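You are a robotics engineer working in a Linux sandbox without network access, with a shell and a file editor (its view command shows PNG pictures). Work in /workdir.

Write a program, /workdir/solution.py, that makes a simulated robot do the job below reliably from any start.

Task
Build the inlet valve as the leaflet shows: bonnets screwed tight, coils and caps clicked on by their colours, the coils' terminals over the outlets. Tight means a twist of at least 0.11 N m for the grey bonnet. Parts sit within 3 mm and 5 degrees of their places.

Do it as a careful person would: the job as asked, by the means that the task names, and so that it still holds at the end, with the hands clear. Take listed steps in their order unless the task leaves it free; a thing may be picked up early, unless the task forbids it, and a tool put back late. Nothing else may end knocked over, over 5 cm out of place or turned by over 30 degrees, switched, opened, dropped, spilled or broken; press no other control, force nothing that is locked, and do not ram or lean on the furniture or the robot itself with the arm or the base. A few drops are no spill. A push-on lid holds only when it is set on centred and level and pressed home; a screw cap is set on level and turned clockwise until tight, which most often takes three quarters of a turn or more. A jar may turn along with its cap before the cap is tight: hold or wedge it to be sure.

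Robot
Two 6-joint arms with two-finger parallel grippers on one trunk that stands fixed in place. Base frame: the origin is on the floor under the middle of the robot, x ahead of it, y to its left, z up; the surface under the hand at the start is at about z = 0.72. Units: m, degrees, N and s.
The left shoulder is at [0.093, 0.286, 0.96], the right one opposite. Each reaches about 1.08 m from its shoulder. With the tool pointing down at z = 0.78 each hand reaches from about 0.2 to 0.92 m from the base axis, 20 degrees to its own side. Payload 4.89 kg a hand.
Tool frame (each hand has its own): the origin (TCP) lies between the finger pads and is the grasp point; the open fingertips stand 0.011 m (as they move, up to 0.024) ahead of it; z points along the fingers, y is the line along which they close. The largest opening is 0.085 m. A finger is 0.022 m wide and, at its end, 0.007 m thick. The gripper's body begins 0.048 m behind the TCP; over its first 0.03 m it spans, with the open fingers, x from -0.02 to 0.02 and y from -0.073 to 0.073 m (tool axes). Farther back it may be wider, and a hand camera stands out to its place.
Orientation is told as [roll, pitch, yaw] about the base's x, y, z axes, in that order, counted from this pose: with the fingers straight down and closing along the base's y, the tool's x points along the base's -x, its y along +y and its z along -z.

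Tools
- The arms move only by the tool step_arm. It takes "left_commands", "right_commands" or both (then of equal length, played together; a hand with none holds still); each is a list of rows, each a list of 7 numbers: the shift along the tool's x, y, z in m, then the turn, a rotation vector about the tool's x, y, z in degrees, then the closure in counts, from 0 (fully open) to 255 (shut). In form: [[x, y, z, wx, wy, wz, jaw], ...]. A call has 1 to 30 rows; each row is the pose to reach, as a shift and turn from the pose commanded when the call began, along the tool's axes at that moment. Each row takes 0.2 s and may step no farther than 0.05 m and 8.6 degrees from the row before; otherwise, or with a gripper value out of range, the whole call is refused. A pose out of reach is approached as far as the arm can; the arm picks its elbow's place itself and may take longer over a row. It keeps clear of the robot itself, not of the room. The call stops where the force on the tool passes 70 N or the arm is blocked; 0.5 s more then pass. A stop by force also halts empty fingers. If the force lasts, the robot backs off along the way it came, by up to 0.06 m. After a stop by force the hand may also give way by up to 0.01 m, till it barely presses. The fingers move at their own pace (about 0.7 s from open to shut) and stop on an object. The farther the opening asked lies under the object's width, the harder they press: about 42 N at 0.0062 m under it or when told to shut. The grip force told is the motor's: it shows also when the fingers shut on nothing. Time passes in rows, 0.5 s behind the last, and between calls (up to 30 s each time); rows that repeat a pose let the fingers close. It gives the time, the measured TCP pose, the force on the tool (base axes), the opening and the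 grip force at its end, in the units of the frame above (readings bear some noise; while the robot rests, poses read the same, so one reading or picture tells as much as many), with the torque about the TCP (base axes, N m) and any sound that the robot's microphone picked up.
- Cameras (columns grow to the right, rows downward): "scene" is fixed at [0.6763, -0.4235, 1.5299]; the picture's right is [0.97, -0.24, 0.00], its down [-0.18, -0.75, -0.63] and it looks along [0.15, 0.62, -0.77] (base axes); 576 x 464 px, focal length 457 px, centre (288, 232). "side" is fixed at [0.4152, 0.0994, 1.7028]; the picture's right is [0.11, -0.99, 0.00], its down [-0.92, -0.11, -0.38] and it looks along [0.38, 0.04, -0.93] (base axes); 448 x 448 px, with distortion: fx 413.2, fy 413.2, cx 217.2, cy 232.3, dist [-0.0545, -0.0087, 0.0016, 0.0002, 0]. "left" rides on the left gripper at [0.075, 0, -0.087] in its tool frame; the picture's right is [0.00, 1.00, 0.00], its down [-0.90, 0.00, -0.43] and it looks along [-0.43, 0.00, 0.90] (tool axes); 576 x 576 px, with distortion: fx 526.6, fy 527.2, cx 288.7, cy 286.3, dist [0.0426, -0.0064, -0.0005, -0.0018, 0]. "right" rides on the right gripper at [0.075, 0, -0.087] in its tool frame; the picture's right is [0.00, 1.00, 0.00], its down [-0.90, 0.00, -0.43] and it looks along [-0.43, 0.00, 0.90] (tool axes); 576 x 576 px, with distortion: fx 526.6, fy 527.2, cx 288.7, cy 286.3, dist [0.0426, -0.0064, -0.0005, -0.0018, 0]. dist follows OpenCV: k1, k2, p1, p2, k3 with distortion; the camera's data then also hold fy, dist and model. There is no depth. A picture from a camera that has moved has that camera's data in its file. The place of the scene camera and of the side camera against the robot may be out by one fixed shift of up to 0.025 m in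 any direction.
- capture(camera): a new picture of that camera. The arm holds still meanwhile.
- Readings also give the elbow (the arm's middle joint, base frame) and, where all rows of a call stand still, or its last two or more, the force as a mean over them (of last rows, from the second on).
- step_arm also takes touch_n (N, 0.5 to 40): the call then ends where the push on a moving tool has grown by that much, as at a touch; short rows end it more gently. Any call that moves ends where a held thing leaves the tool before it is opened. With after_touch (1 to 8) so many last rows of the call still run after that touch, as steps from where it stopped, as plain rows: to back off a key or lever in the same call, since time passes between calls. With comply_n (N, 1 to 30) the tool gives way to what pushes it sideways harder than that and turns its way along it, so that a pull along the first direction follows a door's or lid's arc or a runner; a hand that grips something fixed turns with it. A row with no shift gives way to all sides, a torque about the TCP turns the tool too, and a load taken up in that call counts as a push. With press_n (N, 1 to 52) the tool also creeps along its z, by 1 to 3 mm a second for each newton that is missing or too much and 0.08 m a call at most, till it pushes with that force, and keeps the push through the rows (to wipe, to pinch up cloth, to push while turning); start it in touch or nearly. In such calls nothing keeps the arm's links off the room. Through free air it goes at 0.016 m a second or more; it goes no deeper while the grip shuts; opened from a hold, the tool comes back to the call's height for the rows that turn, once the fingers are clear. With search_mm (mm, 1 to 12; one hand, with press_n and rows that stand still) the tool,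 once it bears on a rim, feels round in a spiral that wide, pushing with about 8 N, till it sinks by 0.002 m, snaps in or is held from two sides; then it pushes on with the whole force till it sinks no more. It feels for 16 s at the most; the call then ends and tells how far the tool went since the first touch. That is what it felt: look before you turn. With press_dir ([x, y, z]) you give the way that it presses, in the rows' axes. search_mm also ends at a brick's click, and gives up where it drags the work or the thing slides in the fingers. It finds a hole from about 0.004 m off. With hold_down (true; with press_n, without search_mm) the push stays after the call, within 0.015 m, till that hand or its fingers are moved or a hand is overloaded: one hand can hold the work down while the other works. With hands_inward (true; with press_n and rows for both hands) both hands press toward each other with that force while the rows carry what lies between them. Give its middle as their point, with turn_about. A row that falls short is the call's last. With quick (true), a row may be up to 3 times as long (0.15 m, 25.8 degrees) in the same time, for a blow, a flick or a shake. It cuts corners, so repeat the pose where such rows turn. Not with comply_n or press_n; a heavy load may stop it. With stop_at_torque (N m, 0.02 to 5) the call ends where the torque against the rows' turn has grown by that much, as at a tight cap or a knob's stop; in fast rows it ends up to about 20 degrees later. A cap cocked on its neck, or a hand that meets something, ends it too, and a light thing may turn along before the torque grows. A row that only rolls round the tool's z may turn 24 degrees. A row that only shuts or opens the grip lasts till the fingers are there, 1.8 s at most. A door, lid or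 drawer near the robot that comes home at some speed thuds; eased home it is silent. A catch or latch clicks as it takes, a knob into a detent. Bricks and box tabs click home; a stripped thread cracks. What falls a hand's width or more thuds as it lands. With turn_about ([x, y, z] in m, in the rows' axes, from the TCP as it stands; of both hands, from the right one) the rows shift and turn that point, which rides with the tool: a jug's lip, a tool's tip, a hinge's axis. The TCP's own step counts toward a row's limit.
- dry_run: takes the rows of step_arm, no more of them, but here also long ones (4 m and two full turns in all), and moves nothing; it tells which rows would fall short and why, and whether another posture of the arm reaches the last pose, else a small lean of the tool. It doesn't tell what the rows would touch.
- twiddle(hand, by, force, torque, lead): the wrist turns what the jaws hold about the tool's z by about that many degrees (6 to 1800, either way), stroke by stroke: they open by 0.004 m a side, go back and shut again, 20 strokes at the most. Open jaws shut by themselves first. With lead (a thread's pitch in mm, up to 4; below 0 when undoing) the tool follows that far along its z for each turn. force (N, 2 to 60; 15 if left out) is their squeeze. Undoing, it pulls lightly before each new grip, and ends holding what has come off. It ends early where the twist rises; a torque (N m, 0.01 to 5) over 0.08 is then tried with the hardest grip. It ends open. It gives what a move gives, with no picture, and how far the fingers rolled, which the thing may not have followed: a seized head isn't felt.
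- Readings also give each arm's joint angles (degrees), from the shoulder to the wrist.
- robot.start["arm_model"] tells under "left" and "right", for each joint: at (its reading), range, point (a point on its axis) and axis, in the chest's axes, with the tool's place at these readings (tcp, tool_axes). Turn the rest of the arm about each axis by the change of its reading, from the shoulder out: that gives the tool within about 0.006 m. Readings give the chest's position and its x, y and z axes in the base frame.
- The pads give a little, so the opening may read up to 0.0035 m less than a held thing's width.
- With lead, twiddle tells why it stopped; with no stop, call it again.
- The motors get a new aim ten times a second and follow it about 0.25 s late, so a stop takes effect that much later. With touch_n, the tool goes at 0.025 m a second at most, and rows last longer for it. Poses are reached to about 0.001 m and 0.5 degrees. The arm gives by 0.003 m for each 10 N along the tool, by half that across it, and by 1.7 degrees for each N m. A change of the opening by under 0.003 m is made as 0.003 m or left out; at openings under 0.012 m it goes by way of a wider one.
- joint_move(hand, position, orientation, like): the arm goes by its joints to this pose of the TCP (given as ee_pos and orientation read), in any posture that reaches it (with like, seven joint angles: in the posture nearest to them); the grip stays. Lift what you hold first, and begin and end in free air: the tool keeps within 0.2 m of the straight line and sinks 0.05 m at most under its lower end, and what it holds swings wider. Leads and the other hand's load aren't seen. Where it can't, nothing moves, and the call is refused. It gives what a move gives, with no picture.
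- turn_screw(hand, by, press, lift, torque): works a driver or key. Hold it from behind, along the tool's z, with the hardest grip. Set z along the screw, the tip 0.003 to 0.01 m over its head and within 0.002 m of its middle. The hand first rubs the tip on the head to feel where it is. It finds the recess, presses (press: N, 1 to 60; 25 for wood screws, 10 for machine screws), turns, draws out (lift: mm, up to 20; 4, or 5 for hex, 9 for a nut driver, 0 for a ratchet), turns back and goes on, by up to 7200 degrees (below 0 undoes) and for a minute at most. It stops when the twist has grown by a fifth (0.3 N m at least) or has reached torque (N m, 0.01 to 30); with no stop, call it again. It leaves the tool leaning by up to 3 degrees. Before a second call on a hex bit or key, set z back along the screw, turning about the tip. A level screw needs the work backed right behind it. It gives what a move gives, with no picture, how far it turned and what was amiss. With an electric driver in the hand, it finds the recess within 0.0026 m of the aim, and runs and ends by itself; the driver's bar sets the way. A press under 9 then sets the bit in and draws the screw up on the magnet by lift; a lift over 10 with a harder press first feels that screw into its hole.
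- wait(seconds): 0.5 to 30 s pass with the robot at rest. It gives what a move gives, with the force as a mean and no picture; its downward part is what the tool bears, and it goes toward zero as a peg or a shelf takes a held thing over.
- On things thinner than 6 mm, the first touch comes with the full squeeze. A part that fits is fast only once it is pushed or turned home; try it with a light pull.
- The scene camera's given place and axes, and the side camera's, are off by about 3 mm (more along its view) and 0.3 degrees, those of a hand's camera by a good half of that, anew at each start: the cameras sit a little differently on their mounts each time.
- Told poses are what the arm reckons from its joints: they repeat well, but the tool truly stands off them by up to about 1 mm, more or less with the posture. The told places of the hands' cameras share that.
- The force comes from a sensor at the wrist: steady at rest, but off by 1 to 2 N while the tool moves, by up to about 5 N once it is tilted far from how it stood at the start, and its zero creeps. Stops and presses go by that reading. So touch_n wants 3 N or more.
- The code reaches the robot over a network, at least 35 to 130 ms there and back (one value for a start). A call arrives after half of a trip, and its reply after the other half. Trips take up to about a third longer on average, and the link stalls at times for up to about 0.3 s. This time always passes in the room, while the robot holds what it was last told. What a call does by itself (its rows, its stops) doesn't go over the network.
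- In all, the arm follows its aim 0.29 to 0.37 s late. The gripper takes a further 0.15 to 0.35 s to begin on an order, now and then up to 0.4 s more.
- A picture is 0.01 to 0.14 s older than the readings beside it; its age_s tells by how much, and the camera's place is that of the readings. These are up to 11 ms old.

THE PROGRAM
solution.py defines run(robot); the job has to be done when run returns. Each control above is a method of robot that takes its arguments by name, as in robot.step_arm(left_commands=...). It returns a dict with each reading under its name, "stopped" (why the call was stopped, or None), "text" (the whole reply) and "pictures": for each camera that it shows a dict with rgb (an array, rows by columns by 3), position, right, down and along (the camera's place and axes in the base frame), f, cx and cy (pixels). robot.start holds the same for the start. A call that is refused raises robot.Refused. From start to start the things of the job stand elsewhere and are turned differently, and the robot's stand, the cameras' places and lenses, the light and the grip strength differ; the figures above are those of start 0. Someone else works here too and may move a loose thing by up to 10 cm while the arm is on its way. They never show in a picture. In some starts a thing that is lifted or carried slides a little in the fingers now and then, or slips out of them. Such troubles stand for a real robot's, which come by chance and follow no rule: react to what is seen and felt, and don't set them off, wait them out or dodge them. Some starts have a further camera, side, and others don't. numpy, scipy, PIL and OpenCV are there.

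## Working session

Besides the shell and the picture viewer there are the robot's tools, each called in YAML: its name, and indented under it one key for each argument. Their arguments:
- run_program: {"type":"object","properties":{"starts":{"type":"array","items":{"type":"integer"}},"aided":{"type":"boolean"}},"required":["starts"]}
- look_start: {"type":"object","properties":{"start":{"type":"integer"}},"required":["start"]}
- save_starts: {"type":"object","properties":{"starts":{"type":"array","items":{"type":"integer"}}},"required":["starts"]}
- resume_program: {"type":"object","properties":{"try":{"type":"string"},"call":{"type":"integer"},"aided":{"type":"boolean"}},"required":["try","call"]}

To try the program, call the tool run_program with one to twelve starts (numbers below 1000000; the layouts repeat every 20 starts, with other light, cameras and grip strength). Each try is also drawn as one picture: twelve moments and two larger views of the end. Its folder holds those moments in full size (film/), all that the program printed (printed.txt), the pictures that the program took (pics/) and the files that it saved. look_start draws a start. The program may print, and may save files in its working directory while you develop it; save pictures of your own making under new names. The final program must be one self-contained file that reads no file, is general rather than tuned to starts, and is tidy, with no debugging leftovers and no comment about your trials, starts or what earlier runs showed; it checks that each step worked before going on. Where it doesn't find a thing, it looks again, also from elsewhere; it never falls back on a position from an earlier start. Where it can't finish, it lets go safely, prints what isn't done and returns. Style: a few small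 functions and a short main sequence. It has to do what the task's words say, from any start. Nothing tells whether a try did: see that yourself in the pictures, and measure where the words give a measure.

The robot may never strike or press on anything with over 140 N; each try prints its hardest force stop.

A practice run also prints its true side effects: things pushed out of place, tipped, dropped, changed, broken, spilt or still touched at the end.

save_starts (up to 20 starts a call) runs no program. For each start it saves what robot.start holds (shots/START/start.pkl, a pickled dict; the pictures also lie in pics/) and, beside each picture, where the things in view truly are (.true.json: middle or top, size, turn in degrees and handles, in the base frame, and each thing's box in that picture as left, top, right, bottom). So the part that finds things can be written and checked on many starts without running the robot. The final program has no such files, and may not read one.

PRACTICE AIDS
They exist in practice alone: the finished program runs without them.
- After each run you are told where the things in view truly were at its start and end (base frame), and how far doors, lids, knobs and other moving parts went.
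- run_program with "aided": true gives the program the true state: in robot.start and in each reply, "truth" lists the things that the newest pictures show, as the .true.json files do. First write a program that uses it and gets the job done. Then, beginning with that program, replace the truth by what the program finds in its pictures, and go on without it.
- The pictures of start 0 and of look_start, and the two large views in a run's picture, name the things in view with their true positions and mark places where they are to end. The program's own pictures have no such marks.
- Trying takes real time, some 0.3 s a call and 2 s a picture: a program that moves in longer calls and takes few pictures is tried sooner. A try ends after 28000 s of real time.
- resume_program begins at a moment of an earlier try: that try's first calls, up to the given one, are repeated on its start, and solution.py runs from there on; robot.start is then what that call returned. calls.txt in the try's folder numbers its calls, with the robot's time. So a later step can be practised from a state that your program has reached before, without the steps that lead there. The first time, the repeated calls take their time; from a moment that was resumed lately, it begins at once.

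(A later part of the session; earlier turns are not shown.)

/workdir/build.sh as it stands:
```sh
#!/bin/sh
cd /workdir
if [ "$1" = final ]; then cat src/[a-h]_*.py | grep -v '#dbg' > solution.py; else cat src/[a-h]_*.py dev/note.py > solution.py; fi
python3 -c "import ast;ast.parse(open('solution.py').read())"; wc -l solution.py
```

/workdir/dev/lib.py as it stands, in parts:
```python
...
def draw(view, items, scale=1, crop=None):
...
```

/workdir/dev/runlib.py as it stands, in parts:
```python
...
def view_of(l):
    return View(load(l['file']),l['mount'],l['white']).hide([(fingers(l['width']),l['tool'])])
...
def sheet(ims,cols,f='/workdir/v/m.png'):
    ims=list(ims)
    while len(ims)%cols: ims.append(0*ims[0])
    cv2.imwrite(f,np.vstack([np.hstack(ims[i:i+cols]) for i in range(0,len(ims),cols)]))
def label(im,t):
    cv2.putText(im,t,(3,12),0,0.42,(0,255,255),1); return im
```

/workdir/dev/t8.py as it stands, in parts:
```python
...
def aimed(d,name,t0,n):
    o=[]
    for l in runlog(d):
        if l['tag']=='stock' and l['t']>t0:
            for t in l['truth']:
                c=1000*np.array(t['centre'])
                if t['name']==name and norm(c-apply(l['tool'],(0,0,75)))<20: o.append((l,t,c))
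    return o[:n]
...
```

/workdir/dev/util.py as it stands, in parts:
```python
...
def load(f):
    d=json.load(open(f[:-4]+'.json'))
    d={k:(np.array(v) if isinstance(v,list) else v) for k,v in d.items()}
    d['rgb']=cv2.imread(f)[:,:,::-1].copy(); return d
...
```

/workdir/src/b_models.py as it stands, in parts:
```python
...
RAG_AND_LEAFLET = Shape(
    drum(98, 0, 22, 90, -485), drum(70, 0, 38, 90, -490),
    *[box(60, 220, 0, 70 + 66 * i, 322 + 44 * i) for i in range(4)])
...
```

```bash
cd /workdir && cat src/g_look.py src/h_handle.py dev/note.py dev/x_stress.py
```

```text
# ---------------------------------------------------------------- looking

AIMS = np.array([turn(*lean) @ turn(z=yaw) @ DOWN for yaw in range(0, 360, 15)
                 for lean in grid(*[range(-36, 37, 12)] * 2) if norm(lean) < 40])


def look(bench, arm, point, ahead, earlier=(), squarely=False):
    """A picture of a point that is so far ahead of the tool, from another side than the earlier ones."""
    tools = shift(*point) @ AIMS @ shift(z=-ahead)
    tools = tools[arm.reaches(tools) & (clearance(arm, tools, WIDE_OPEN, bench.obstacles(arm)) > 12)]
    if not len(tools):
        if ahead > 400:
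            raise Mishap('a place is out of sight')
        return look(bench, arm, point, ahead + 40, earlier)
    eyes = (tools @ EYE)[:, :3]
    cost = lean_of(tools) + (100 * tools[:, 0, 0] if squarely else 0.1 * abs(arm.roll(tools)))
    for view in earlier:
        cost += 3 * np.maximum(0, 42 - np.degrees(norm(unit(eyes - point) - unit(view.eye - point), axis=1)))
    for shape, frame in bench.obstacles(arm):
        if shape.distance(apply(inv(frame), point)) > 3:
            cost += 200 * (shape.cast(apply(inv(frame), point), apply(inv(frame), eyes)) < 1).any(0)
    bench.other(arm).park()
    arm.opening = WIDE_OPEN
    if not arm.travel(tools[cost.argmin()]):
        raise Mishap('the hand met something')
    return arm.view()


def measure_valve(bench, arm):
    """Finds the valve near where the arm takes it to be, feels its height, and calibrates the camera on it."""
    shifts = grid(*[range(-40, 41, 2)] * 2)
    for ahead in (200, 260, 320):
        views = [look(bench, arm, apply(arm.valve, (10, 0, 20)), ahead)]
        _, valve = best_match(VALVE_MARKS, None, [arm.valve @ turn(z=a) for a in range(-8, 9, 2)], views, shifts)[0]
        valve = settle(VALVE_MARKS, valve, views, (5, 5, 3, 0, 0, 3))
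        if match(VALVE_MARKS, None, valve, views)[0] > LIKELY:
            break
        shifts = 1.5 * shifts
    else:
        raise Mishap('the valve body is not to be seen')
    arm.valve, arm.white = valve, white_of(views[0], valve)
    for ahead in (150, 70, 70):
        views.append(look(bench, arm, apply(valve, (10, 0, BLOCK_TOP)), ahead, views[-2:]))
    arm.opening = 0
    arm.travel(valve @ shift(0, 32 * arm.sign, BLOCK_TOP + tip_depth(0) + 10) @ DOWN)
    arm.move(arm.tool @ shift(z=18), pace=1.5, touch_n=4)
    arm.press(6)
    valve[2, 3] = arm.tool[2, 3] - tip_depth(0) - BLOCK_TOP
    arm.valve, arm.mount = calibrate(valve, views), views[0].mount
    note(arm.side, 'valve', arm.valve[:3, 3], heading(arm.valve), arm.mount[:3, 3], np.array([match(VALVE_MARKS, None, arm.valve, [v])[0] for v in views]))  #dbg


def take_stock(bench, arm, views):
    """Brings the list of loose parts up to date with what these pictures show."""
    def gone(part):
        shape = part.kind.shape
        showing = [view for view in views if view.shows(apply(part.pose, shape.creases[:, :3])).mean() > 0.8]
        return showing and match(shape, part.colour, part.pose, showing, grid(*[range(-2, 3)] * 2)).max() < 0.25

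    for view in views:
        view.hide(bench.built(arm))
    wanted = [part for part in LEAFLET if part not in bench.fitted]
    bench.loose = find_parts(wanted, views, arm.valve, [part for part in bench.loose if not gone(part)], bench.lost)
    for v in views: v.log.update(tag='stock', n=len(bench.fitted), loose=[(p.name, p.pose, p.score) for p in bench.loose])  #dbg


def survey(bench, round_):
    """Looks over the whole bench, in each round from other places."""
    bench.loose = []
    for arm in bench.arms[::-1]:
        stations = np.array([(130, 100), (130, 330), (-30, 330), (-30, 100), (-170, 100), (-170, 330)])
        take_stock(bench, arm, [look(bench, arm, apply(arm.valve, (x, y * arm.sign, 0)), 220, squarely=True)
                                for x, y in stations + [(0, 0), (60, 80), (-50, -70)][round_ % 3]])
    note('survey', [f'{p.kind.name[:4]} {p.score:.2f} t{tilt_of(p.pose):.0f} ' for p in bench.loose if p.score < 0.7], len(bench.loose))  #dbg


def look_closely(bench, part):
    """The part as two near pictures show it, or None if it is not there."""
    arm, views = bench.nearest_first(part.middle)[0], []
    for _ in range(2):
        views.append(look(bench, arm, part.middle, 75, views))
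    bench.loose.remove(part)
    take_stock(bench, arm, views)
    if over(PLATE, arm.valve, part.middle):
        bench.loose.append(max((refine(Part(part.kind, part.colour, part.pose @ turn(z=yaw)), views, arm.valve)
                                for yaw in range(0, part.kind.period or 1, 90)), key=lambda found: found.score))
    note('  close', [f'{p.score:.2f} t{tilt_of(p.pose):.0f} {true_of(views[0], p, p.pose)}' for p in bench.like(part) if norm(p.middle - part.middle) < 25])  #dbg
    return next((found for found in bench.like(part)
                 if found.score > LIKELY and norm(found.middle - part.middle) < 25), None)


def sits(bench, arm, target):
    """Whether two pictures show a part upright in its seat."""
    shape, seat = target.kind.shape, arm.valve @ target.pose
    views = [arm.view()]
    views.append(look(bench, arm, apply(seat, (0, 0, shape.height)), 75, views))
    views = [view.hide(bench.built(arm)) for view in views]
    seat = settle(shape, seat, views, (1, 1, 0.3, 0, 0, 0), (2, 1.3, 0.8, 0.5))
    for v in views: v.log.update(tag='sits', n=len(bench.fitted))  #dbg
    note('  sits', match(shape, None, seat, views), true_of(views[0], target, arm.valve @ target.pose))  #dbg
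    return match(shape, None, seat, views)[0] > 0.3


# ---------------------------------------------------------------- handling

TIGHT, LEAD = 0.16, 2       # the bonnets' twist in N m, with a margin over what is asked; their thread's pitch


def holding(grip, part):
    return (0.7 * part.kind.holds[0][1] < grip.arm.width < grip.width + 2.5) and grip.arm.read('gripper_force') > 1


def pick_up(bench, grip, part):
    arm, shape = grip.arm, part.kind.shape
    bench.other(arm).park()
    bench.loose.remove(part)
    arm.opening = grip.width + LEEWAY
    if not arm.travel(part.pose @ grip.tool @ shift(z=-RUN_UP)):
        raise Mishap('the hand met something')
    view = arm.view().hide(bench.built(arm) + bench.lying_about())
    frame = settle(shape, part.pose, [view], (0.7, 0.7, 0.2, 0, 0, 0), (1.5, 1, 0.5))
    note('  pregrasp', frame[:3, 3] - part.pose[:3, 3], match(shape, part.colour, frame, [view]), view.edges(shape, frame)[3], true_of(view, part, frame))  #dbg
    view.log.update(tag='pre', name=part.name, pose=part.pose, n=len(bench.fitted))  #dbg
    if view.edges(shape, frame)[3] > 0.5 and match(shape, part.colour, frame, [view])[0] < DOUBTFUL:
        raise Mishap('it has moved')
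    tool = frame @ grip.tool
    arm.move(tool @ shift(z=5 - RUN_UP), tool, pace=5, touch_n=6)
    if norm(arm.tool[:3, 3] - tool[:3, 3]) > 2.5:
        raise Mishap('the fingers met something')
    arm.grip(grip.width - part.kind.squeeze)
    note('  grip', arm.width, grip.width, arm.read('gripper_force'), arm.read('wrist_force'), (inv(tool) @ arm.tool)[:3, 3])  #dbg
    if not holding(grip, part):
        raise Mishap('the jaws missed it')
    x, _, z = (inv(tool) @ arm.tool)[:3, 3]
    grip.tool = grip.tool @ shift(x, 0, z)


def carry(grip, part, place):
    arrived = grip.arm.travel(place @ grip.tool)
    if not holding(grip, part):
        raise Mishap('it slipped out')
    if not arrived:
        raise Mishap('the hand met something')


def let_go(grip):
    grip.arm.grip(grip.width + LEEWAY)
    grip.arm.move(grip.arm.tool @ shift(z=-RUN_UP), pace=12)


def set_down(bench, grip, part, place):
    carry(grip, part, shift(z=15) @ place)
    grip.arm.move(shift(z=-3) @ place @ grip.tool, pace=1.5, touch_n=3)
    note('  down', (grip.arm.tool - place @ grip.tool)[:3, 3], grip.arm.read('wrist_force'))  #dbg
    let_go(grip)
    bench.loose.append(Part(part.kind, part.colour, place, 1))


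def enter(bench, grip, part, place):
    """Brings a part over its seat, looks where that is now, and lowers the part in or on to it."""
    arm, kind = grip.arm, part.kind
    carry(grip, part, shift(z=kind.entry - kind.seat + 12) @ place)
    view = arm.view().hide(bench.built(arm)[1:] + [(kind.shape, arm.tool @ inv(grip.tool))])
    valve = settle(VALVE_MARKS, arm.valve, [view], (0.7, 0.7, 0, 0, 0, 0.4), (2, 1.3, 0.8, 0.5))
    view.log.update(tag='hand', name=part.name, pose=arm.tool @ inv(grip.tool), n=len(bench.fitted))  #dbg
    note('  valve', valve[:2, 3] - arm.valve[:2, 3], heading(valve) - heading(arm.valve), match(VALVE_MARKS, None, valve, [view]), 'in hand', true_of(view, part, arm.tool @ inv(grip.tool)))  #dbg
    home, arm.valve, arm.heard = valve @ inv(arm.valve) @ place @ grip.tool, valve, ''
    arm.move(shift(z=kind.entry - kind.seat + 9) @ home)
    arm.move(shift(z=-1) @ home, pace=2, touch_n=5)
    note('  down', (arm.tool - home)[:3, 3], arm.read('wrist_force'))  #dbg
    for options in ({}, {'search_mm': 4}):
        if not holding(grip, part) and 'snap' not in arm.heard:
            raise Mishap('it slipped out')
        arm.press(kind.push, **options)
        note('  press', options, (arm.tool - home)[:3, 3], arm.read('wrist_force'))  #dbg
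        if arm.tool[2, 3] - home[2, 3] < kind.slack or 'snap' in arm.heard:
            return
    raise Mishap('it does not go in')


def screw_tight(grip):
    """Turns a bonnet till the wrist feels it tight. One that binds early or never takes is taken off again."""
    arm, turned, tight = grip.arm, 0, False
    for _ in range(4):
        if not tight:
            reply = arm.call('twiddle', hand=arm.side, by=1800, force=30, torque=TIGHT, lead=LEAD)
            turned, tight = turned + reply.get('fingers rolled', 0), 'rose to the torque' in str(reply['stopped'])
            note('  twiddle', turned, reply['stopped'], arm.tool[2, 3], [k for k in reply if k not in arm.robot.start])  #dbg
    if not tight or turned < 720:
        arm.call('twiddle', hand=arm.side, by=-min(turned + 360, 1800), force=30, lead=-LEAD)
        arm.grip(grip.width - BONNET.squeeze)
        raise Mishap('its thread does not take')


def clicks(arm, forces):
    for force in forces:
        if 'snap' not in arm.heard:
            arm.press(force)
            note('  press', force, arm.tool[2, 3], arm.read('wrist_force'))  #dbg
    return 'snap' in arm.heard


def click_on(grip, part):
    """Presses a part home: from the grip as long as that holds, then with the fingertips on its top."""
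    arm = grip.arm
    top = shift(z=part.kind.shape.height + tip_depth(20) - grip.tool[2, 3]) @ arm.tool
    if clicks(arm, (20, 28)):
        return
    let_go(grip)
    arm.grip(20)
    arm.move(shift(z=8) @ top)
    arm.move(shift(z=-8) @ top, pace=2, touch_n=5)
    if not clicks(arm, (36, 44, 52, 52)):
        let_go(grip)
        raise Mishap('it does not click')


def handle(bench, part, target):
    """Takes a part to its seat or, failing that, to a better spot. Tells whether it is fitted."""
    grip, place, final = plan(bench, part, target)
    note(part.name, part.score, part.middle, 'tilt', tilt_of(part.pose), grip.arm.side, 'w', grip.width, 'lean', lean_of(part.pose @ grip.tool), lean_of(place @ grip.tool), 'to', place[:3, 3], tilt_of(place), final, 't', max(a.reply['t'] for a in bench.arms))  #dbg
    try:
        pick_up(bench, grip, part)
        stress(bench, grip, part, place)  #dbg
        if not final:
            set_down(bench, grip, part, place)
            return False
        enter(bench, grip, part, place)
        if part.kind is BONNET:
            screw_tight(grip)
            probe_torque(grip)  #dbg
        elif part.kind in (CAP, COIL):
            click_on(grip, part)
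    except Mishap:
        bench.failed.append(part.pose @ grip.tool)
        if holding(grip, part) and (spot := spot_for(bench, grip, part, tilt_of(place))) is not None:
            set_down(bench, grip, part, spot)
        else:
            let_go(grip)
        raise
    let_go(grip)
    if part.kind in (DIAPHRAGM, PLUNGER, STRAINER) and not sits(bench, grip.arm, target):
        raise Mishap('it does not sit right')
    return True


def fetch(bench, target):
    """Fits the likeliest part of the target's sort, by way of other spots where it has to."""
    for _ in range(10):
        parts = bench.like(target)
        if parts and (part := look_closely(bench, parts[0])) and handle(bench, part, target):
            return
    raise Mishap('none is at hand')


def fit(bench, target):
    """Fits a part. After a mishap it looks over the bench and the seat, and tries again."""
    for attempt in range(8):
        try:
            if attempt:
                bench.lost = target.name
                survey(bench, attempt - 1)
                bench.loose.append(Part(target.kind, target.colour, bench.arms[0].valve @ target.pose, 1))
            fetch(bench, target)
            bench.fitted.append(target)
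            return
        except Mishap as mishap:
            note('MISHAP', target.name, mishap)  #dbg
            print(f'{target.name}: {mishap}')
    raise Mishap(f'could not fit the {target.name}')


def run(robot):
    bench = Bench(robot)
    try:
        valve = find_mat([View(picture) for picture in robot.start['pictures'].values()])
        for arm in bench.arms:
            arm.valve = valve
            measure_valve(bench, arm)
            valve = arm.valve
        survey(bench, 0)
        for target in LEAFLET:
            fit(bench, target)
    except (Mishap, robot.Refused) as mishap:
        print(f'Stopped: {mishap}. Not fitted:', ', '.join(part.name for part in LEAFLET if part not in bench.fitted))
    for arm in bench.arms:
        arm.park()


def note(*items):
    with np.printoptions(precision=2, suppress=True):
        print(*[f'{i:.2f}' if isinstance(i, (float, np.floating)) else i for i in items], file=open('notes.txt', 'a'))


LOG = []


def logged_view(arm):
    import pickle
    reply = arm.robot.capture(camera=arm.side)
    view = View(reply['pictures'][arm.side], arm.mount, arm.white).hide([(fingers(arm.width), arm.tool)])
    view.log = dict(side=arm.side, mount=arm.mount, white=arm.white, valve=arm.valve, tool=arm.tool, width=arm.width, truth=reply.get('truth'), tag='', t=arm.reply['t'])
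    LOG.append(view.log)
    pickle.dump(LOG, open('log.pkl', 'wb'))
    return view


def true_of(view, part, frame):
    c = apply(frame, part.kind.shape.centre - (7 * (part.kind is COIL), 0, 0))
    ts = [t for t in view.log['truth'] or [] if t['name'].endswith(part.kind.name)]
    if not ts:
        return ''
    t = min(ts, key=lambda t: norm(1000 * np.array(t['centre']) - c))
    d = 1000 * np.array(t['centre']) - c
    bad = norm(d) > 2.2 or abs(t['tilt'] - tilt_of(frame)) > 3
    return f"{'OFF' if bad else 'true'} {(d @ view.log['tool'][:3, :3]).round(1)} tilt {t['tilt']}/{tilt_of(frame):.0f}"


def trace(arm, control, arguments):
    r = arm.reply
    odd = {k: str(v)[:160] for k, v in r.items() if v and (k in ('stopped', 'heard') or 'reach' in k)}
    if 'touch_n' in arguments and 'changed by as much' in odd.get('stopped', ''):
        del odd['stopped']
    if odd:
        note('   !', r['t'], control, odd)


def stress(bench, grip, part, place):
    pass


def probe_torque(grip):
    pass


DROPPED, RNG = set(), []


def stress(bench, grip, part, place):
    """Lets each sort of part fall once on its way, to exercise the recovery."""
    arm = grip.arm
    if not RNG:
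        RNG.append(np.random.default_rng(int(1e5 * abs(arm.mount[0, 3]))))
    rng = RNG[0]
    if len(bench.fitted) in DROPPED:
        return
    DROPPED.add(len(bench.fitted))
    if rng.random() > 0.4:
        return
    up = shift(z=TRAVEL_Z - arm.tool[2, 3]) @ arm.tool
    arm.move(up)
    goal = place @ grip.tool
    tools = arm.line(up, shift(z=TRAVEL_Z - goal[2, 3]) @ goal, 45)
    tilt = turn(*rng.normal(0, 10, 2))
    arm.move(tools[0] @ tilt)
    arm.opening = grip.width + 8
    arm.send([tools[min(1, len(tools) - 1)] @ inv(tools[0]) @ arm.tool] * 4) if rng.random() < 0.5 else arm.grip(arm.opening)
    note('DROP', part.name, arm.tool[:3, 3])


def probe_torque(grip):
    arm = grip.arm
    if 'probed' in DROPPED:
        return
    DROPPED.add('probed')
    arm.grip(0)
    out = []
    for k in range(10):
        r = arm.robot.capture(camera=arm.side); LOG.append(dict(tag='probe', t=0))
        t = min([t for t in r['truth'] if 'bonnet' in t['name']], key=lambda t: norm(1000 * np.array(t['centre']) - arm.tool[:3, 3]))
        out.append((round(heading(arm.tool @ DOWN), 1), t['yaw'], float(arm.read('moment')[2])))
        if abs(out[-1][2] - out[0][2]) > 0.12:
            break
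        arm.call('step_arm', **{f'{arm.side}_commands': [[0, 0, 0, 0, 0, 0.5, 255]] * 4})
    note('  probe', np.array(out).tolist())
```

```bash
cd /workdir && cat dev/lib.py dev/util.py dev/runlib.py dev/t8.py dev/scene.py dev/t_plan.py dev/mont.py; ls runs | tail -30; ls runs/011_start51 | head; ls runs/011_start51/pics | head -5; ls runs/011_start51/pics | wc -l
```

```text
from util import *
import glob as _g
for _f in sorted(_g.glob('/workdir/src/[a-h]_*.py')): exec(open(_f).read())
np.set_printoptions(precision=2, suppress=True, linewidth=170)
RUNS = {int(d.split('start')[1]): d for d in _g.glob('/workdir/runs/00[67]_start*') if os.path.exists(d+'/data.pkl')}
def data(s): return pickle.load(open(RUNS[s]+'/data.pkl','rb'))
def draw(view, items, scale=1, crop=None):
    im = np.clip(view.rgb,0,255).astype(np.uint8)[:,:,::-1]
    im = cv2.resize(im, None, fx=scale, fy=scale, interpolation=cv2.INTER_CUBIC)
    for it in items:
        shape, frame = it[:2]; col = it[2] if len(it)>2 else (255,0,255)
        _, px, _, _ = view.edges(shape, frame)
        for p in px:
            q=((p+0.5)*scale-0.5).round().astype(int)
            if 0<=q[0]<im.shape[1] and 0<=q[1]<im.shape[0]: im[q[1],q[0]]=col
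            if scale>1.5: cv2.circle(im,tuple(int(a) for a in q),1,col,-1)
    if crop is not None:
        c=(view.project(crop[0])*scale).astype(int); r=crop[1]
        im=cv2.copyMakeBorder(im,r,r,r,r,0); c=np.clip(c,0,[im.shape[1]-2*r,im.shape[0]-2*r]); im=im[c[1]:c[1]+2*r,c[0]:c[0]+2*r]
    return np.ascontiguousarray(im)
CAL=pickle.load(open('/workdir/dev/cal.pkl','rb'))
KINDS={k.name:k for k in (DIAPHRAGM,PLUNGER,BONNET,STRAINER,CAP,COIL)}
def views_of(s,want='survey'):
    log,_=data(s); o=[]
    for tag,sd,pic,tool,w in log:
        if (isinstance(tag,dict) if want=='close' else tag==want):
            m,f,wh=CAL[s,sd]; v=View(pic,m,wh).hide([(fingers(w),tool)]); v.side=sd; v.tag=tag; o.append(v)
    return o
def true_part(t):
    w=t['name'].split(); k=KINDS[w[-1]]; c=1000*np.array(t['centre'])
    f=shift(*c)@turn(z=t['yaw']+90)@turn(y=-t['tilt'] if t['tilt']>60 else 0)@shift(7 if k is COIL else 0,0,-k.shape.height/2)
    return Part(k,w[0],f)
import json,glob,os,sys,pickle,numpy as np,cv2
sys.path.insert(0,'/workdir/dev')
from mont import mont
from scipy.spatial.transform import Rotation as Rot
np.set_printoptions(precision=4,suppress=True,linewidth=170)
def load(f):
    d=json.load(open(f[:-4]+'.json'))
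    d={k:(np.array(v) if isinstance(v,list) else v) for k,v in d.items()}
    d['rgb']=cv2.imread(f)[:,:,::-1].copy(); return d
class V:
    def __init__(s,p):
        s.K=np.array([[p['f'],0,p['cx']],[0,p.get('fy',p['f']),p['cy']],[0,0,1]])
        s.rgb=cv2.undistort(p['rgb'],s.K,np.array(p.get('dist',np.zeros(5)),float))
        s.R0=Rot.from_matrix(np.c_[p['right'],p['down'],p['along']]).as_matrix(); s.p0=np.array(p['position']); s.cal(np.zeros(6))
    def cal(s,c):
        s.p=s.p0+s.R0@c[:3]; s.R=s.R0@Rot.from_rotvec(c[3:6]).as_matrix(); return s
    def proj(s,P):
        q=(np.asarray(P)-s.p)@s.R@s.K.T; return q[...,:2]/q[...,2:]
    def ray(s,uv):
        uv=np.asarray(uv,float); d=np.concatenate([uv,np.ones(uv.shape[:-1]+(1,))],-1)@np.linalg.inv(s.K).T@s.R.T; return d/np.linalg.norm(d,axis=-1,keepdims=True)
    def hit(s,uv,z):
        d=s.ray(uv); return s.p+d*((z-s.p[2])/d[...,2:])
    def ortho(s,x0,x1,y0,y1,z,res):
        X,Y=np.meshgrid(np.arange(x1,x0,-res),np.arange(y1,y0,-res),indexing='ij')
        uv=s.proj(np.stack([X,Y,X*0+z],-1)).astype(np.float32)
        return cv2.remap(s.rgb,uv,None,cv2.INTER_CUBIC)
def truth(s):
    th={}
    for f in glob.glob(f'/workdir/shots/{s%20}/pics/*.true.json'):
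        for t in json.load(open(f))['things']: th[(t['name'],tuple(t['centre']))]=t
    return list(th.values())
BODY=[(790,100),(740,-100),(790,0),(790,50),(690,50),(790,50),(690,-50),(790,0),(790,-100),(690,-50),(740,50),(790,-50),(740,0),(740,0),(790,100),(740,100),(690,-50),(740,50),(790,0),(740,0)]
from lib import *
def runlog(d):
    d='/workdir/runs/'+d
    L=pickle.load(open(d+'/log.pkl','rb')); P=[f for f in sorted(glob.glob(d+'/pics/*.png')) if not os.path.basename(f).startswith('000_')]
    for l,f in zip(L,P): l['file']=f
    return L
def view_of(l):
    return View(load(l['file']),l['mount'],l['white']).hide([(fingers(l['width']),l['tool'])])
def built_of(l,n=None):
    return [(VALVE,l['valve'])]+[(p.kind.shape,l['valve']@p.pose) for p in LEAFLET[:l['n'] if n is None else n]]
def sheet(ims,cols,f='/workdir/v/m.png'):
    ims=list(ims)
    while len(ims)%cols: ims.append(0*ims[0])
    cv2.imwrite(f,np.vstack([np.hstack(ims[i:i+cols]) for i in range(0,len(ims),cols)]))
def label(im,t):
    cv2.putText(im,t,(3,12),0,0.42,(0,255,255),1); return im
from runlib import *
ims=[]
def aimed(d,name,t0,n):
    o=[]
    for l in runlog(d):
        if l['tag']=='stock' and l['t']>t0:
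            for t in l['truth']:
                c=1000*np.array(t['centre'])
                if t['name']==name and norm(c-apply(l['tool'],(0,0,75)))<20: o.append((l,t,c))
    return o[:n]
if __name__=='__main__':
  for d,name,t0,n,sc in (('011_start47','red coil',2300,2,.7),('011_start51','red coil',2750,4,1.7),('011_start43','red coil',0,4,1.7),('011_start51','orange inlet strainer',1500,2,1.5)):
    for l,t,c in aimed(d,name,t0,n):
        ims.append(label(draw(view_of(l),[(RAG_AND_LEAFLET,l['valve'])] if sc<1 else [],sc,(c,160)),f"{d[4:]} {l['t']:.0f} t{t['tilt']}"))
  sheet(ims,6)
from lib import *
import time
class R: pass
CL=pickle.load(open('dev/close.pkl','rb'))
def scene(s):
    r=R(); r.start=pickle.load(open(f'shots/{s}/start.pkl','rb'))
    b=Bench(r)
    for a in b.arms: a.valve=shift(*BODY[s],720)
    for t in truth(s):
        p=true_part(t); p.score=.8
        if p.kind is STRAINER: pass
        if t['tilt']==0: p.pose[2,3]=floor_under(a.valve,p.middle)
        elif t['tilt']==105: p.pose=shift(*p.middle[:2],floor_under(a.valve,p.middle))@p.kind.shape.resting(pose(turn=turn_of(p.pose)))
        q=CL.get((s,t['name'],tuple(t['centre'])))
        if q is not None and norm(apply(q,p.kind.shape.centre)-p.middle)<8: p.pose=q
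        b.loose.append(p)
    return b
from scene import *
for s in map(int,sys.argv[1:]):
    b=scene(s); a=b.arms[0]
    o=[]; t0=time.process_time()
    for target in LEAFLET:
        part=next(p for p in b.loose if p.name==target.name); txt=''
        for k in range(4):
            try: g,place,final=plan(b,part,target)
            except Mishap as m: txt+=f' FAIL{(part.middle-a.valve[:3,3]).round()}'; b.loose.remove(part); break
            bite=g.tool[2,3]-tip_depth(g.width)
            if not final: txt+=f"{g.arm.side[0]}(t{tilt_of(part.pose):.0f} w{g.width:.0f} {tilt_of(part.pose@g.tool@DOWN):.0f}>{tilt_of(place@g.tool@DOWN):.0f}{' LY' if tilt_of(place)>1 else ''})"
            else: txt+=f"{g.arm.side[0].upper()}{bite:.0f}"
            b.loose.remove(part)
            if final: break
            part=Part(part.kind,part.colour,place,1); b.loose.append(part)
        b.fitted.append(target); o.append(target.kind.name[:3]+':'+txt if len(txt)>3 else txt[0])
    print(s,f'{time.process_time()-t0:.0f}s',' '.join(o),flush=True)
import sys,cv2,numpy as np,glob,os
def mont(files,out,cols,size=None,label=True):
    ims=[]
    for f in files:
        im=cv2.imread(f) if isinstance(f,str) else f.copy()
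        if size: im=cv2.resize(im,(size,int(size*im.shape[0]/im.shape[1])),interpolation=cv2.INTER_AREA if size<im.shape[1] else cv2.INTER_CUBIC)
        if label and isinstance(f,str): cv2.putText(im,os.path.basename(f)[:-4],(3,14),0,0.5,(255,0,255),1)
        ims.append(im)
    h=max(i.shape[0] for i in ims);w=max(i.shape[1] for i in ims)
    ims=[cv2.copyMakeBorder(i,0,h-i.shape[0],0,w-i.shape[1],0) for i in ims]
    while len(ims)%cols: ims.append(np.zeros_like(ims[0]))
    cv2.imwrite(out,np.vstack([np.hstack(ims[i:i+cols]) for i in range(0,len(ims),cols)]))
if __name__=='__main__':
    mont(sys.argv[3:],'v/m.png',int(sys.argv[1]),int(sys.argv[2]))
007_start33
007_start35
007_start36
007_start38
007_start39
008_start1
008_start13
009_start22
009_start24
009_start25
009_start26
009_start28
009_start30
009_start32
009_start34
009_start35
009_start36
009_start38
009_start39
010_start0
010_start1
010_start2
011_start40
011_start43
011_start47
011_start48
011_start49
011_start51
011_start54
011_start56
calls.txt
film
film.png
log.pkl
notes.txt
pics
printed.txt
solution.py
000_left.json
000_left.png
000_right.json
000_right.png
000_scene.json
924
```

```bash
cd /workdir && ./build.sh && ls runs/011_start51/pics | grep png | sed -n '1,12p;220,232p' | tr '\n' ' '; ls runs/011_start51/pics | tail -5; python3 - <<'E'
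import pickle,glob,os
for s in (40,43,47,51):
    L=pickle.load(open(f'/workdir/runs/011_start{s}/log.pkl','rb'))
    P=[f for f in sorted(glob.glob(f'/workdir/runs/011_start{s}/pics/*.png')) if not os.path.basename(f).startswith('000_')]
    print(s,len(L),len(P), sum(l['tag']=='probe' for l in L))
E
cat runs/011_start51/pics/$(ls runs/011_start51/pics | grep json | sed -n 20p); tail -5 runs/011_start51/calls.txt
```

```text
1162 solution.py
000_left.png 000_right.png 000_scene.png 000_side.png 004_left.png 006_left.png 009_left.png 013_left.png 022_right.png 025_right.png 029_right.png 032_right.png 349_left.png 352_left.png 355_right.png 359_right.png 365_right.png 367_right.png 371_left.png 373_left.png 375_left.png 379_left.png 388_left.png 390_left.png 394_left.png 995_right.png
997_right.json
997_right.png
999_right.json
999_right.png
40 329 329 2
43 282 282 2
47 353 353 2
51 458 458 2
{"position": [0.8443, 0.2817, 1.027], "right": [0.003, 1.0, -0.0024], "down": [0.9047, -0.0017, 0.4261], "along": [0.4261, -0.0035, -0.9047], "f": 526.6, "cx": 288.7, "cy": 286.3, "fy": 527.2, "dist": [0.0426, -0.0064, -0.0005, -0.0018, 0], "model": "radial", "age_s": 0.024}1289 4066.8 s step_arm
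1290 4068.3 s step_arm
1291 4069.5 s step_arm
1292 4071.1 s step_arm
1293 4075.5 s step_arm
```

```bash
cd /workdir && sed -i "s|P=\[f for f in sorted(glob.glob(d+'/pics/\*.png')) if|P=[f for f in sorted(glob.glob(d+'/pics/*.png'),key=lambda f:int(os.path.basename(f).split('_')[0])) if|" dev/runlib.py && cat > dev/t9.py <<'E'
from t8 import *
ims=[]
for d,name,t0,n,sc in (('011_start51','red coil',2750,4,1.7),('011_start40','red cap',2400,4,1.7),('011_start40','blue cap',2400,4,1.7),('011_start51','orange inlet strainer',1500,4,1.5),('011_start47','red coil',2300,2,.7)):
    for l,t,c in aimed(d,name,t0,n):
        print(d,name,l['t'],t['centre'],t['tilt'],t['yaw'])
        ims.append(label(draw(view_of(l),[(RAG_AND_LEAFLET,l['valve'])] if sc<1 else [],sc,(c,160)),f"{d[4:]} {l['t']:.0f} t{t['tilt']}"))
sheet(ims,6)
E
export OMP_NUM_THREADS=1 OPENBLAS_NUM_THREADS=1; PYTHONPATH=dev python3 dev/t9.py; grep -n -A12 'DROP.*cap' runs/011_start40/notes.txt | head -60
```

```text
173:DROP blue cap [789.4 -23.7 879.7]
174-MISHAP blue cap it slipped out
175-survey [] 4
176-  close ['0.26 t4 OFF [17.3 62.3 -5.9] tilt 0/4']
177-  close ['0.78 t93 OFF [-0.6  0.3  0.5] tilt 88/93']
178-blue cap 0.78 [ 789.5  -111.44  744.53] tilt 92.75 right w 33.30 lean 47.76 45.00 to [619.53 -20.51 719.5 ] 0.00 False t 1743.40
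179-  pregrasp [-0.07 -0.08 -0.4 ] [0.91] 1.00 OFF [-0.1  0.8  0.1] tilt 88/93
180-  grip 33.60 33.30 34.0 [-5.   1.1 -3.6] [0.46 0.97 0.08]
181-  down [-0.35  0.24  0.69] [-2.  -2.   1.6]
182-  close ['0.92 t0 OFF [-0.6  0.  -1. ] tilt 180/0']
183-blue cap 0.92 [619.49 -20.32 733.  ] tilt 0.00 left w 33.30 lean 0.00 0.00 to [842.12  67.97 757.6 ] 0.00 True t 1776.70
184-  pregrasp [ 0.26  0.42 -0.03] [0.85] 1.00 OFF [-0.2  0.2 -1. ] tilt 180/0
185-  grip 31.90 33.30 36.5 [ 0.3  0.6 -1.4] [ 0.37  0.15 -0.3 ]Traceback (most recent call last):
  File "/workdir/dev/t9.py", line 1, in <module>
    from t8 import *
  File "/workdir/dev/t8.py", line 1, in <module>
    from runlib import *
  File "/workdir/dev/runlib.py", line 1, in <module>
    from lib import *
  File "/workdir/dev/lib.py", line 1, in <module>
    from util import *
  File "/workdir/dev/util.py", line 1, in <module>
    import json,glob,os,sys,pickle,numpy as np,cv2
ModuleNotFoundError: No module named 'cv2'
```

View /workdir/v/m.png

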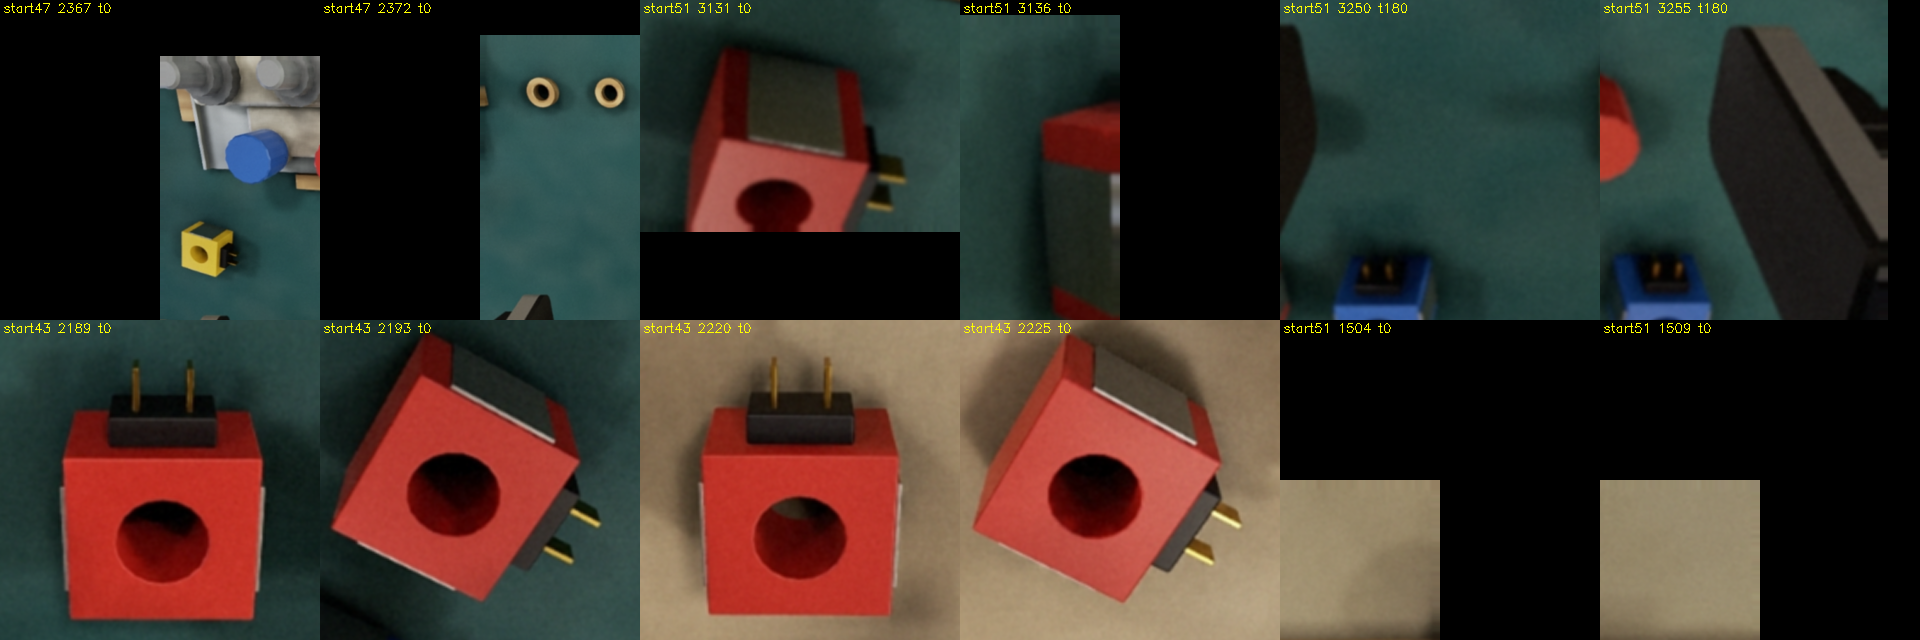

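```bash
cd /workdir && sed -i "s/('011_start40','red cap',2400,4,1.7),//; s/('011_start40','blue cap',2400,4,1.7)/('011_start40','blue cap',1720,4,1.7)/" dev/t9.py; export OMP_NUM_THREADS=1 OPENBLAS_NUM_THREADS=1; python3 dev/t9.py
```

```text
011_start51 red coil 3130.9 [0.891, -0.332, 0.741] 0 -90.0
011_start51 red coil 3136.0 [0.891, -0.332, 0.741] 0 -90.0
011_start51 red coil 3249.9 [0.812, -0.229, 0.741] 180 -168.0
011_start51 red coil 3254.9 [0.812, -0.229, 0.741] 180 -168.0
011_start51 orange inlet strainer 1503.9 [0.58, 0.009, 0.734] 0 124.0
011_start51 orange inlet strainer 1509.2 [0.58, 0.009, 0.734] 0 124.0
011_start51 orange inlet strainer 1636.8 [0.929, -0.436, 0.734] 0 -7.0
011_start51 orange inlet strainer 1642.1 [0.929, -0.436, 0.734] 0 -7.0
011_start47 red coil 2367.1 [0.867, -0.369, 0.733] 0 69.0
011_start47 red coil 2372.4 [0.867, -0.369, 0.733] 0 69.0
```

View /workdir/v/m.png

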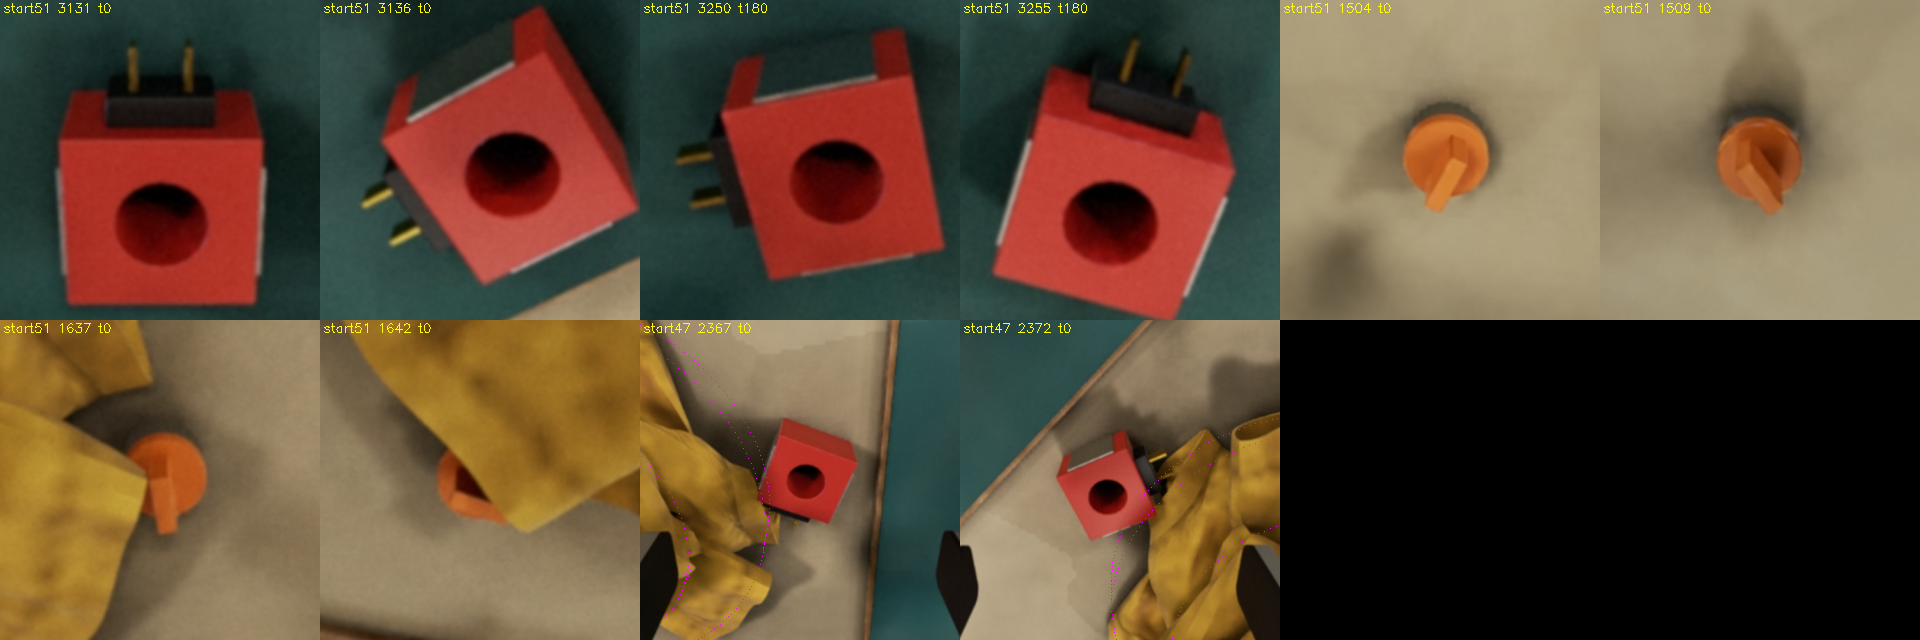

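```bash
cd /workdir && awk '/strainer/{f=1} f' runs/011_start51/notes.txt | cut -c1-200 | sed -n '1,110p'
```

```text
orange strainer 0.82 [ 819.97 -375.99  741.15] tilt 0.00 right w 4 lean 0.00 0.00 to [841.82 -18.4  754.  ] 0.00 True t 1306.00
  pregrasp [-0.1   0.1   0.01] [0.76] 1.00 true [-0.   0.2  0.2] tilt 0/0
  grip 3.90 4 40.6 [0.5 0.2 1.1] [-0.34 -0.59 -0.04]
   ! 1323.20 step_arm {'heard': 'thud'}
DROP orange strainer [ 821.3 -351.   879.5]
MISHAP orange strainer it slipped out
survey ['stra 0.63 t93 '] 6
  close ['0.17 t23 OFF [  45.6 -405.3   28.3] tilt 89/23']
  close ['0.68 t92 true [ 0.6 -0.5  0.5] tilt 89/92']
orange strainer 0.68 [ 909.69 -418.72  729.46] tilt 91.53 right w 19 lean 10.51 0.00 to [619.79  22.83 729.47] 90.00 False t 1430.30
  pregrasp [ 0.26  0.11 -0.59] [0.69] 1.00 true [-0.4  1.   0.1] tilt 89/92
  grip 19.20 19 37.2 [-0.3 -0.2  1.6] [ 0.42 -0.78 -0.13]
  down [-0.39 -0.02 -0.44] [ 0.4 -0.5  1.5]
  close ['0.75 t93 OFF [-0.2 -0.4  0.4] tilt 89/93']
orange strainer 0.75 [621.05  10.45 729.45] tilt 92.90 left w 13.50 lean 47.92 45.00 to [580.7    9.97 719.5 ] 0.00 False t 1475.90
  pregrasp [ 0.08  0.01 -0.31] [0.75] 1.00 OFF [ 0.4  0.1 -0.2] tilt 89/93
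  grip 13.30 13.50 36.2 [ 1.8 -1.  -0.2] [ 0.28  0.13 -0.75]
  down [ 0.37 -0.27  1.1 ] [ 0.9 -0.1  2.4]
  close ['0.85 t0 true [-0.  -1.  -0.5] tilt 0/0']
orange strainer 0.85 [580.47   9.9  733.49] tilt 0.00 left w 4 lean 0.00 0.00 to [842.68 -18.2  754.  ] 0.00 True t 1509.20
  pregrasp [-0.04  0.08  0.01] [0.83] 1.00 true [ 0.6  0.9 -0.5] tilt 0/0
  grip 3.90 4 40.1 [-0.2 -0.2  0.7] [-0.28  0.21  0.  ]
  valve [0.1  0.29] -1.10 [0.62] in hand true [ 0.2  0.1 -0.3] tilt 1/1
  down [0.01 0.13 0.3 ] [ 0.  -0.5  3.5]
  press {} [0.11 0.03 0.2 ] [-4.5  1.2 18.5]
  sits [0.48] true [ 1.1 -0.6  0.5] tilt 0/0
MISHAP orange strainer none is at hand
survey ['stra 0.64 t0 '] 6
  close ['0.21 t21 OFF [-17.2  64.4  -4.9] tilt 0/21']
  close ['0.49 t0 true [-0.  -0.5 -0.5] tilt 0/0']
  close ['0.49 t0 true [-0.2 -0.6 -0.6] tilt 0/0']
  close ['0.51 t0 true [-0.1 -0.5 -0.5] tilt 0/0']
orange strainer 0.51 [ 929.06 -435.49  733.45] tilt 0.00 right w 13.50 lean 0.00 0.00 to [619.79   9.33 719.5 ] 0.00 False t 1689.20
  pregrasp [-0.26 -0.24 -0.01] [0.11] 1.00 true [ 0.2 -0.3 -0.6] tilt 0/0
MISHAP orange strainer it has moved
survey ['stra 0.50 t0 '] 6
  close ['0.21 t21 OFF [-17.4  64.7  -5.8] tilt 0/21']
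  close ['0.48 t0 true [ 0.  -0.2 -0.5] tilt 0/0']
  close ['0.48 t0 true [-0.1 -0.5 -0.6] tilt 0/0']
  close ['0.49 t0 true [-0.2 -0.5 -0.6] tilt 0/0']
  close ['0.48 t0 true [-0.1 -0.4 -0.6] tilt 0/0']
  close ['0.48 t0 true [-0.2 -0.4 -0.6] tilt 0/0']
  close ['0.47 t0 true [-0.3 -0.3 -0.6] tilt 0/0']
  close ['0.48 t0 true [-0.1 -0.4 -0.6] tilt 0/0']
  close ['0.50 t0 true [ 0.  -0.4 -0.5] tilt 0/0']
  close ['0.50 t0 true [-0.1 -0.4 -0.5] tilt 0/0']
MISHAP orange strainer none is at hand
survey ['stra 0.67 t0 '] 6
  close ['0.19 t22 OFF [-18.5  64.5  -2.5] tilt 0/22']
  close ['0.48 t0 true [-0.4 -0.4 -0.6] tilt 0/0']
  close ['0.49 t0 true [-0.2 -0.4 -0.6] tilt 0/0']
  close ['0.48 t0 true [-0.2 -0.6 -0.6] tilt 0/0']
  close ['0.49 t0 true [-0.2 -0.4 -0.6] tilt 0/0']
  close ['0.47 t0 true [-0.1 -0.3 -0.6] tilt 0/0']
  close ['0.47 t0 true [-0.1 -0.4 -0.6] tilt 0/0']
  close ['0.48 t0 true [-0.  -0.3 -0.6] tilt 0/0']
  close ['0.48 t0 true [-0.1 -0.2 -0.6] tilt 0/0']
  close ['0.48 t0 true [-0.1 -0.3 -0.6] tilt 0/0']
MISHAP orange strainer none is at hand
survey ['stra 0.65 t0 '] 6
  close ['0.20 t13 OFF [-20.9  56.5  -3.3] tilt 0/13']
  close ['0.47 t0 true [-0.2 -0.4 -0.6] tilt 0/0']
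  close ['0.48 t0 true [-0.2 -0.3 -0.5] tilt 0/0']
  close ['0.49 t0 true [-0.  -0.3 -0.5] tilt 0/0']
  close ['0.50 t0 true [-0.1 -0.4 -0.5] tilt 0/0']
  close ['0.49 t0 true [-0.3 -0.6 -0.6] tilt 0/0']
  close ['0.48 t0 true [-0.2 -0.4 -0.6] tilt 0/0']
  close ['0.48 t0 true [-0.2 -0.3 -0.5] tilt 0/0']
  close ['0.49 t0 true [-0.2 -0.4 -0.6] tilt 0/0']
  close ['0.48 t0 true [-0.2 -0.4 -0.6] tilt 0/0']
MISHAP orange strainer none is at hand
survey ['stra 0.49 t0 '] 6
  close ['0.21 t21 OFF [-17.4  64.7  -5.3] tilt 0/21']
  close ['0.49 t0 true [-0.  -0.5 -0.6] tilt 0/0']
  close ['0.48 t0 true [-0.2 -0.4 -0.5] tilt 0/0']
  close ['0.49 t0 true [-0.3 -0.5 -0.6] tilt 0/0']
  close ['0.48 t0 true [-0.1 -0.3 -0.5] tilt 0/0']
  close ['0.49 t0 true [-0.1 -0.4 -0.6] tilt 0/0']
  close ['0.48 t0 true [-0.2 -0.3 -0.6] tilt 0/0']
  close ['0.49 t0 true [-0.1 -0.2 -0.5] tilt 0/0']
  close ['0.48 t0 true [-0.1 -0.4 -0.5] tilt 0/0']
  close ['0.47 t0 true [-0.2 -0.6 -0.6] tilt 0/0']
MISHAP orange strainer none is at hand
survey ['stra 0.68 t0 ', 'coil 0.46 t21 '] 7
  close ['0.18 t10 OFF [-21.   56.8  -2.5] tilt 0/10']
  close ['0.50 t0 true [-0.2 -0.6 -0.6] tilt 0/0']
orange strainer 0.50 [ 928.96 -435.42  733.45] tilt 0.00 right w 13.50 lean 0.00 0.00 to [619.79   9.33 719.5 ] 0.00 False t 2955.00
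  pregrasp [ 0.2   0.34 -0.02] [0.72] 1.00 true [-0.9  0.2 -0.6] tilt 0/0
  grip 13.50 13.50 37.6 [ 0.   0.2 -0.1] [ 0.08  0.72 -0.17]
  down [-0.22  0.91  0.33] [-0.1 -0.3  0.6]
  close ['0.85 t0 true [-0.7 -0.5 -0.4] tilt 0/0']
orange strainer 0.85 [620.61  10.76 733.59] tilt 0.00 right w 4 lean 0.00 0.00 to [841.9 -82.4 754. ] 0.00 True t 3007.50
  pregrasp [ 0.04 -0.03  0.01] [0.8] 1.00 true [ 0.8  0.3 -0.4] tilt 0/0
  grip 3.90 4 41.1 [-0.4 -0.5  0.3] [ 0.54 -0.52 -0.3 ]
  valve [0.38 0.21] -1.12 [0.55] in hand true [-0.2 -0.7  0.2] tilt 0/0
  down [ 0.36 -0.36 11.4 ] [-1.  -0.6  0.4]
  press {} [ 0.26 -0.26 -0.3 ] [-5.8 -2.1 19.1]
  sits [0.46] true [-0.2 -0.3  0.5] tilt 0/0
  close ['0.90 t0 true [ 0.   0.1 -0.8] tilt 0/0']
red cap 0.90 [ 794.05 -302.08  741.2 ] tilt 0.00 right w 33.30 lean 0.00 0.00 to [842.83 -19.21 758.  ] 0.00 True t 3053.30
  pregrasp [ 0.26  0.67 -0.07] [0.88] 1.00 true [-0.7  0.  -0.9] tilt 0/0
  grip 33.30 33.30 38.4 [-0.3 -0.6  0.2] [-0.28  0.5  -0.04]
  valve [-0.06  0.32] -0.12 [0.58] in hand true [-0.5  0.3 -1.1] tilt 1/0
  down [0.   0.13 0.63] [-0.6 -0.3  3.5]
  press {} [0.1  0.13 0.53] [-3.2 -1.5 13. ]
  press 20 788.60 [-5.2 -2.1 19.9]
   ! 3081.60 step_arm {'heard': 'snap'}
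  press 28 786.90 [-9.4 -4.4 26.5]
  close ['0.88 t16 true [ 0.3 -0.2 -0.5] tilt 15/16']
blue cap 0.88 [ 706.34 -208.76  737.48] tilt 15.55 right w 33.30 lean 15.55 0.00 to [841.51 -82.99 758.  ] 0.00 True t 3093.90
```

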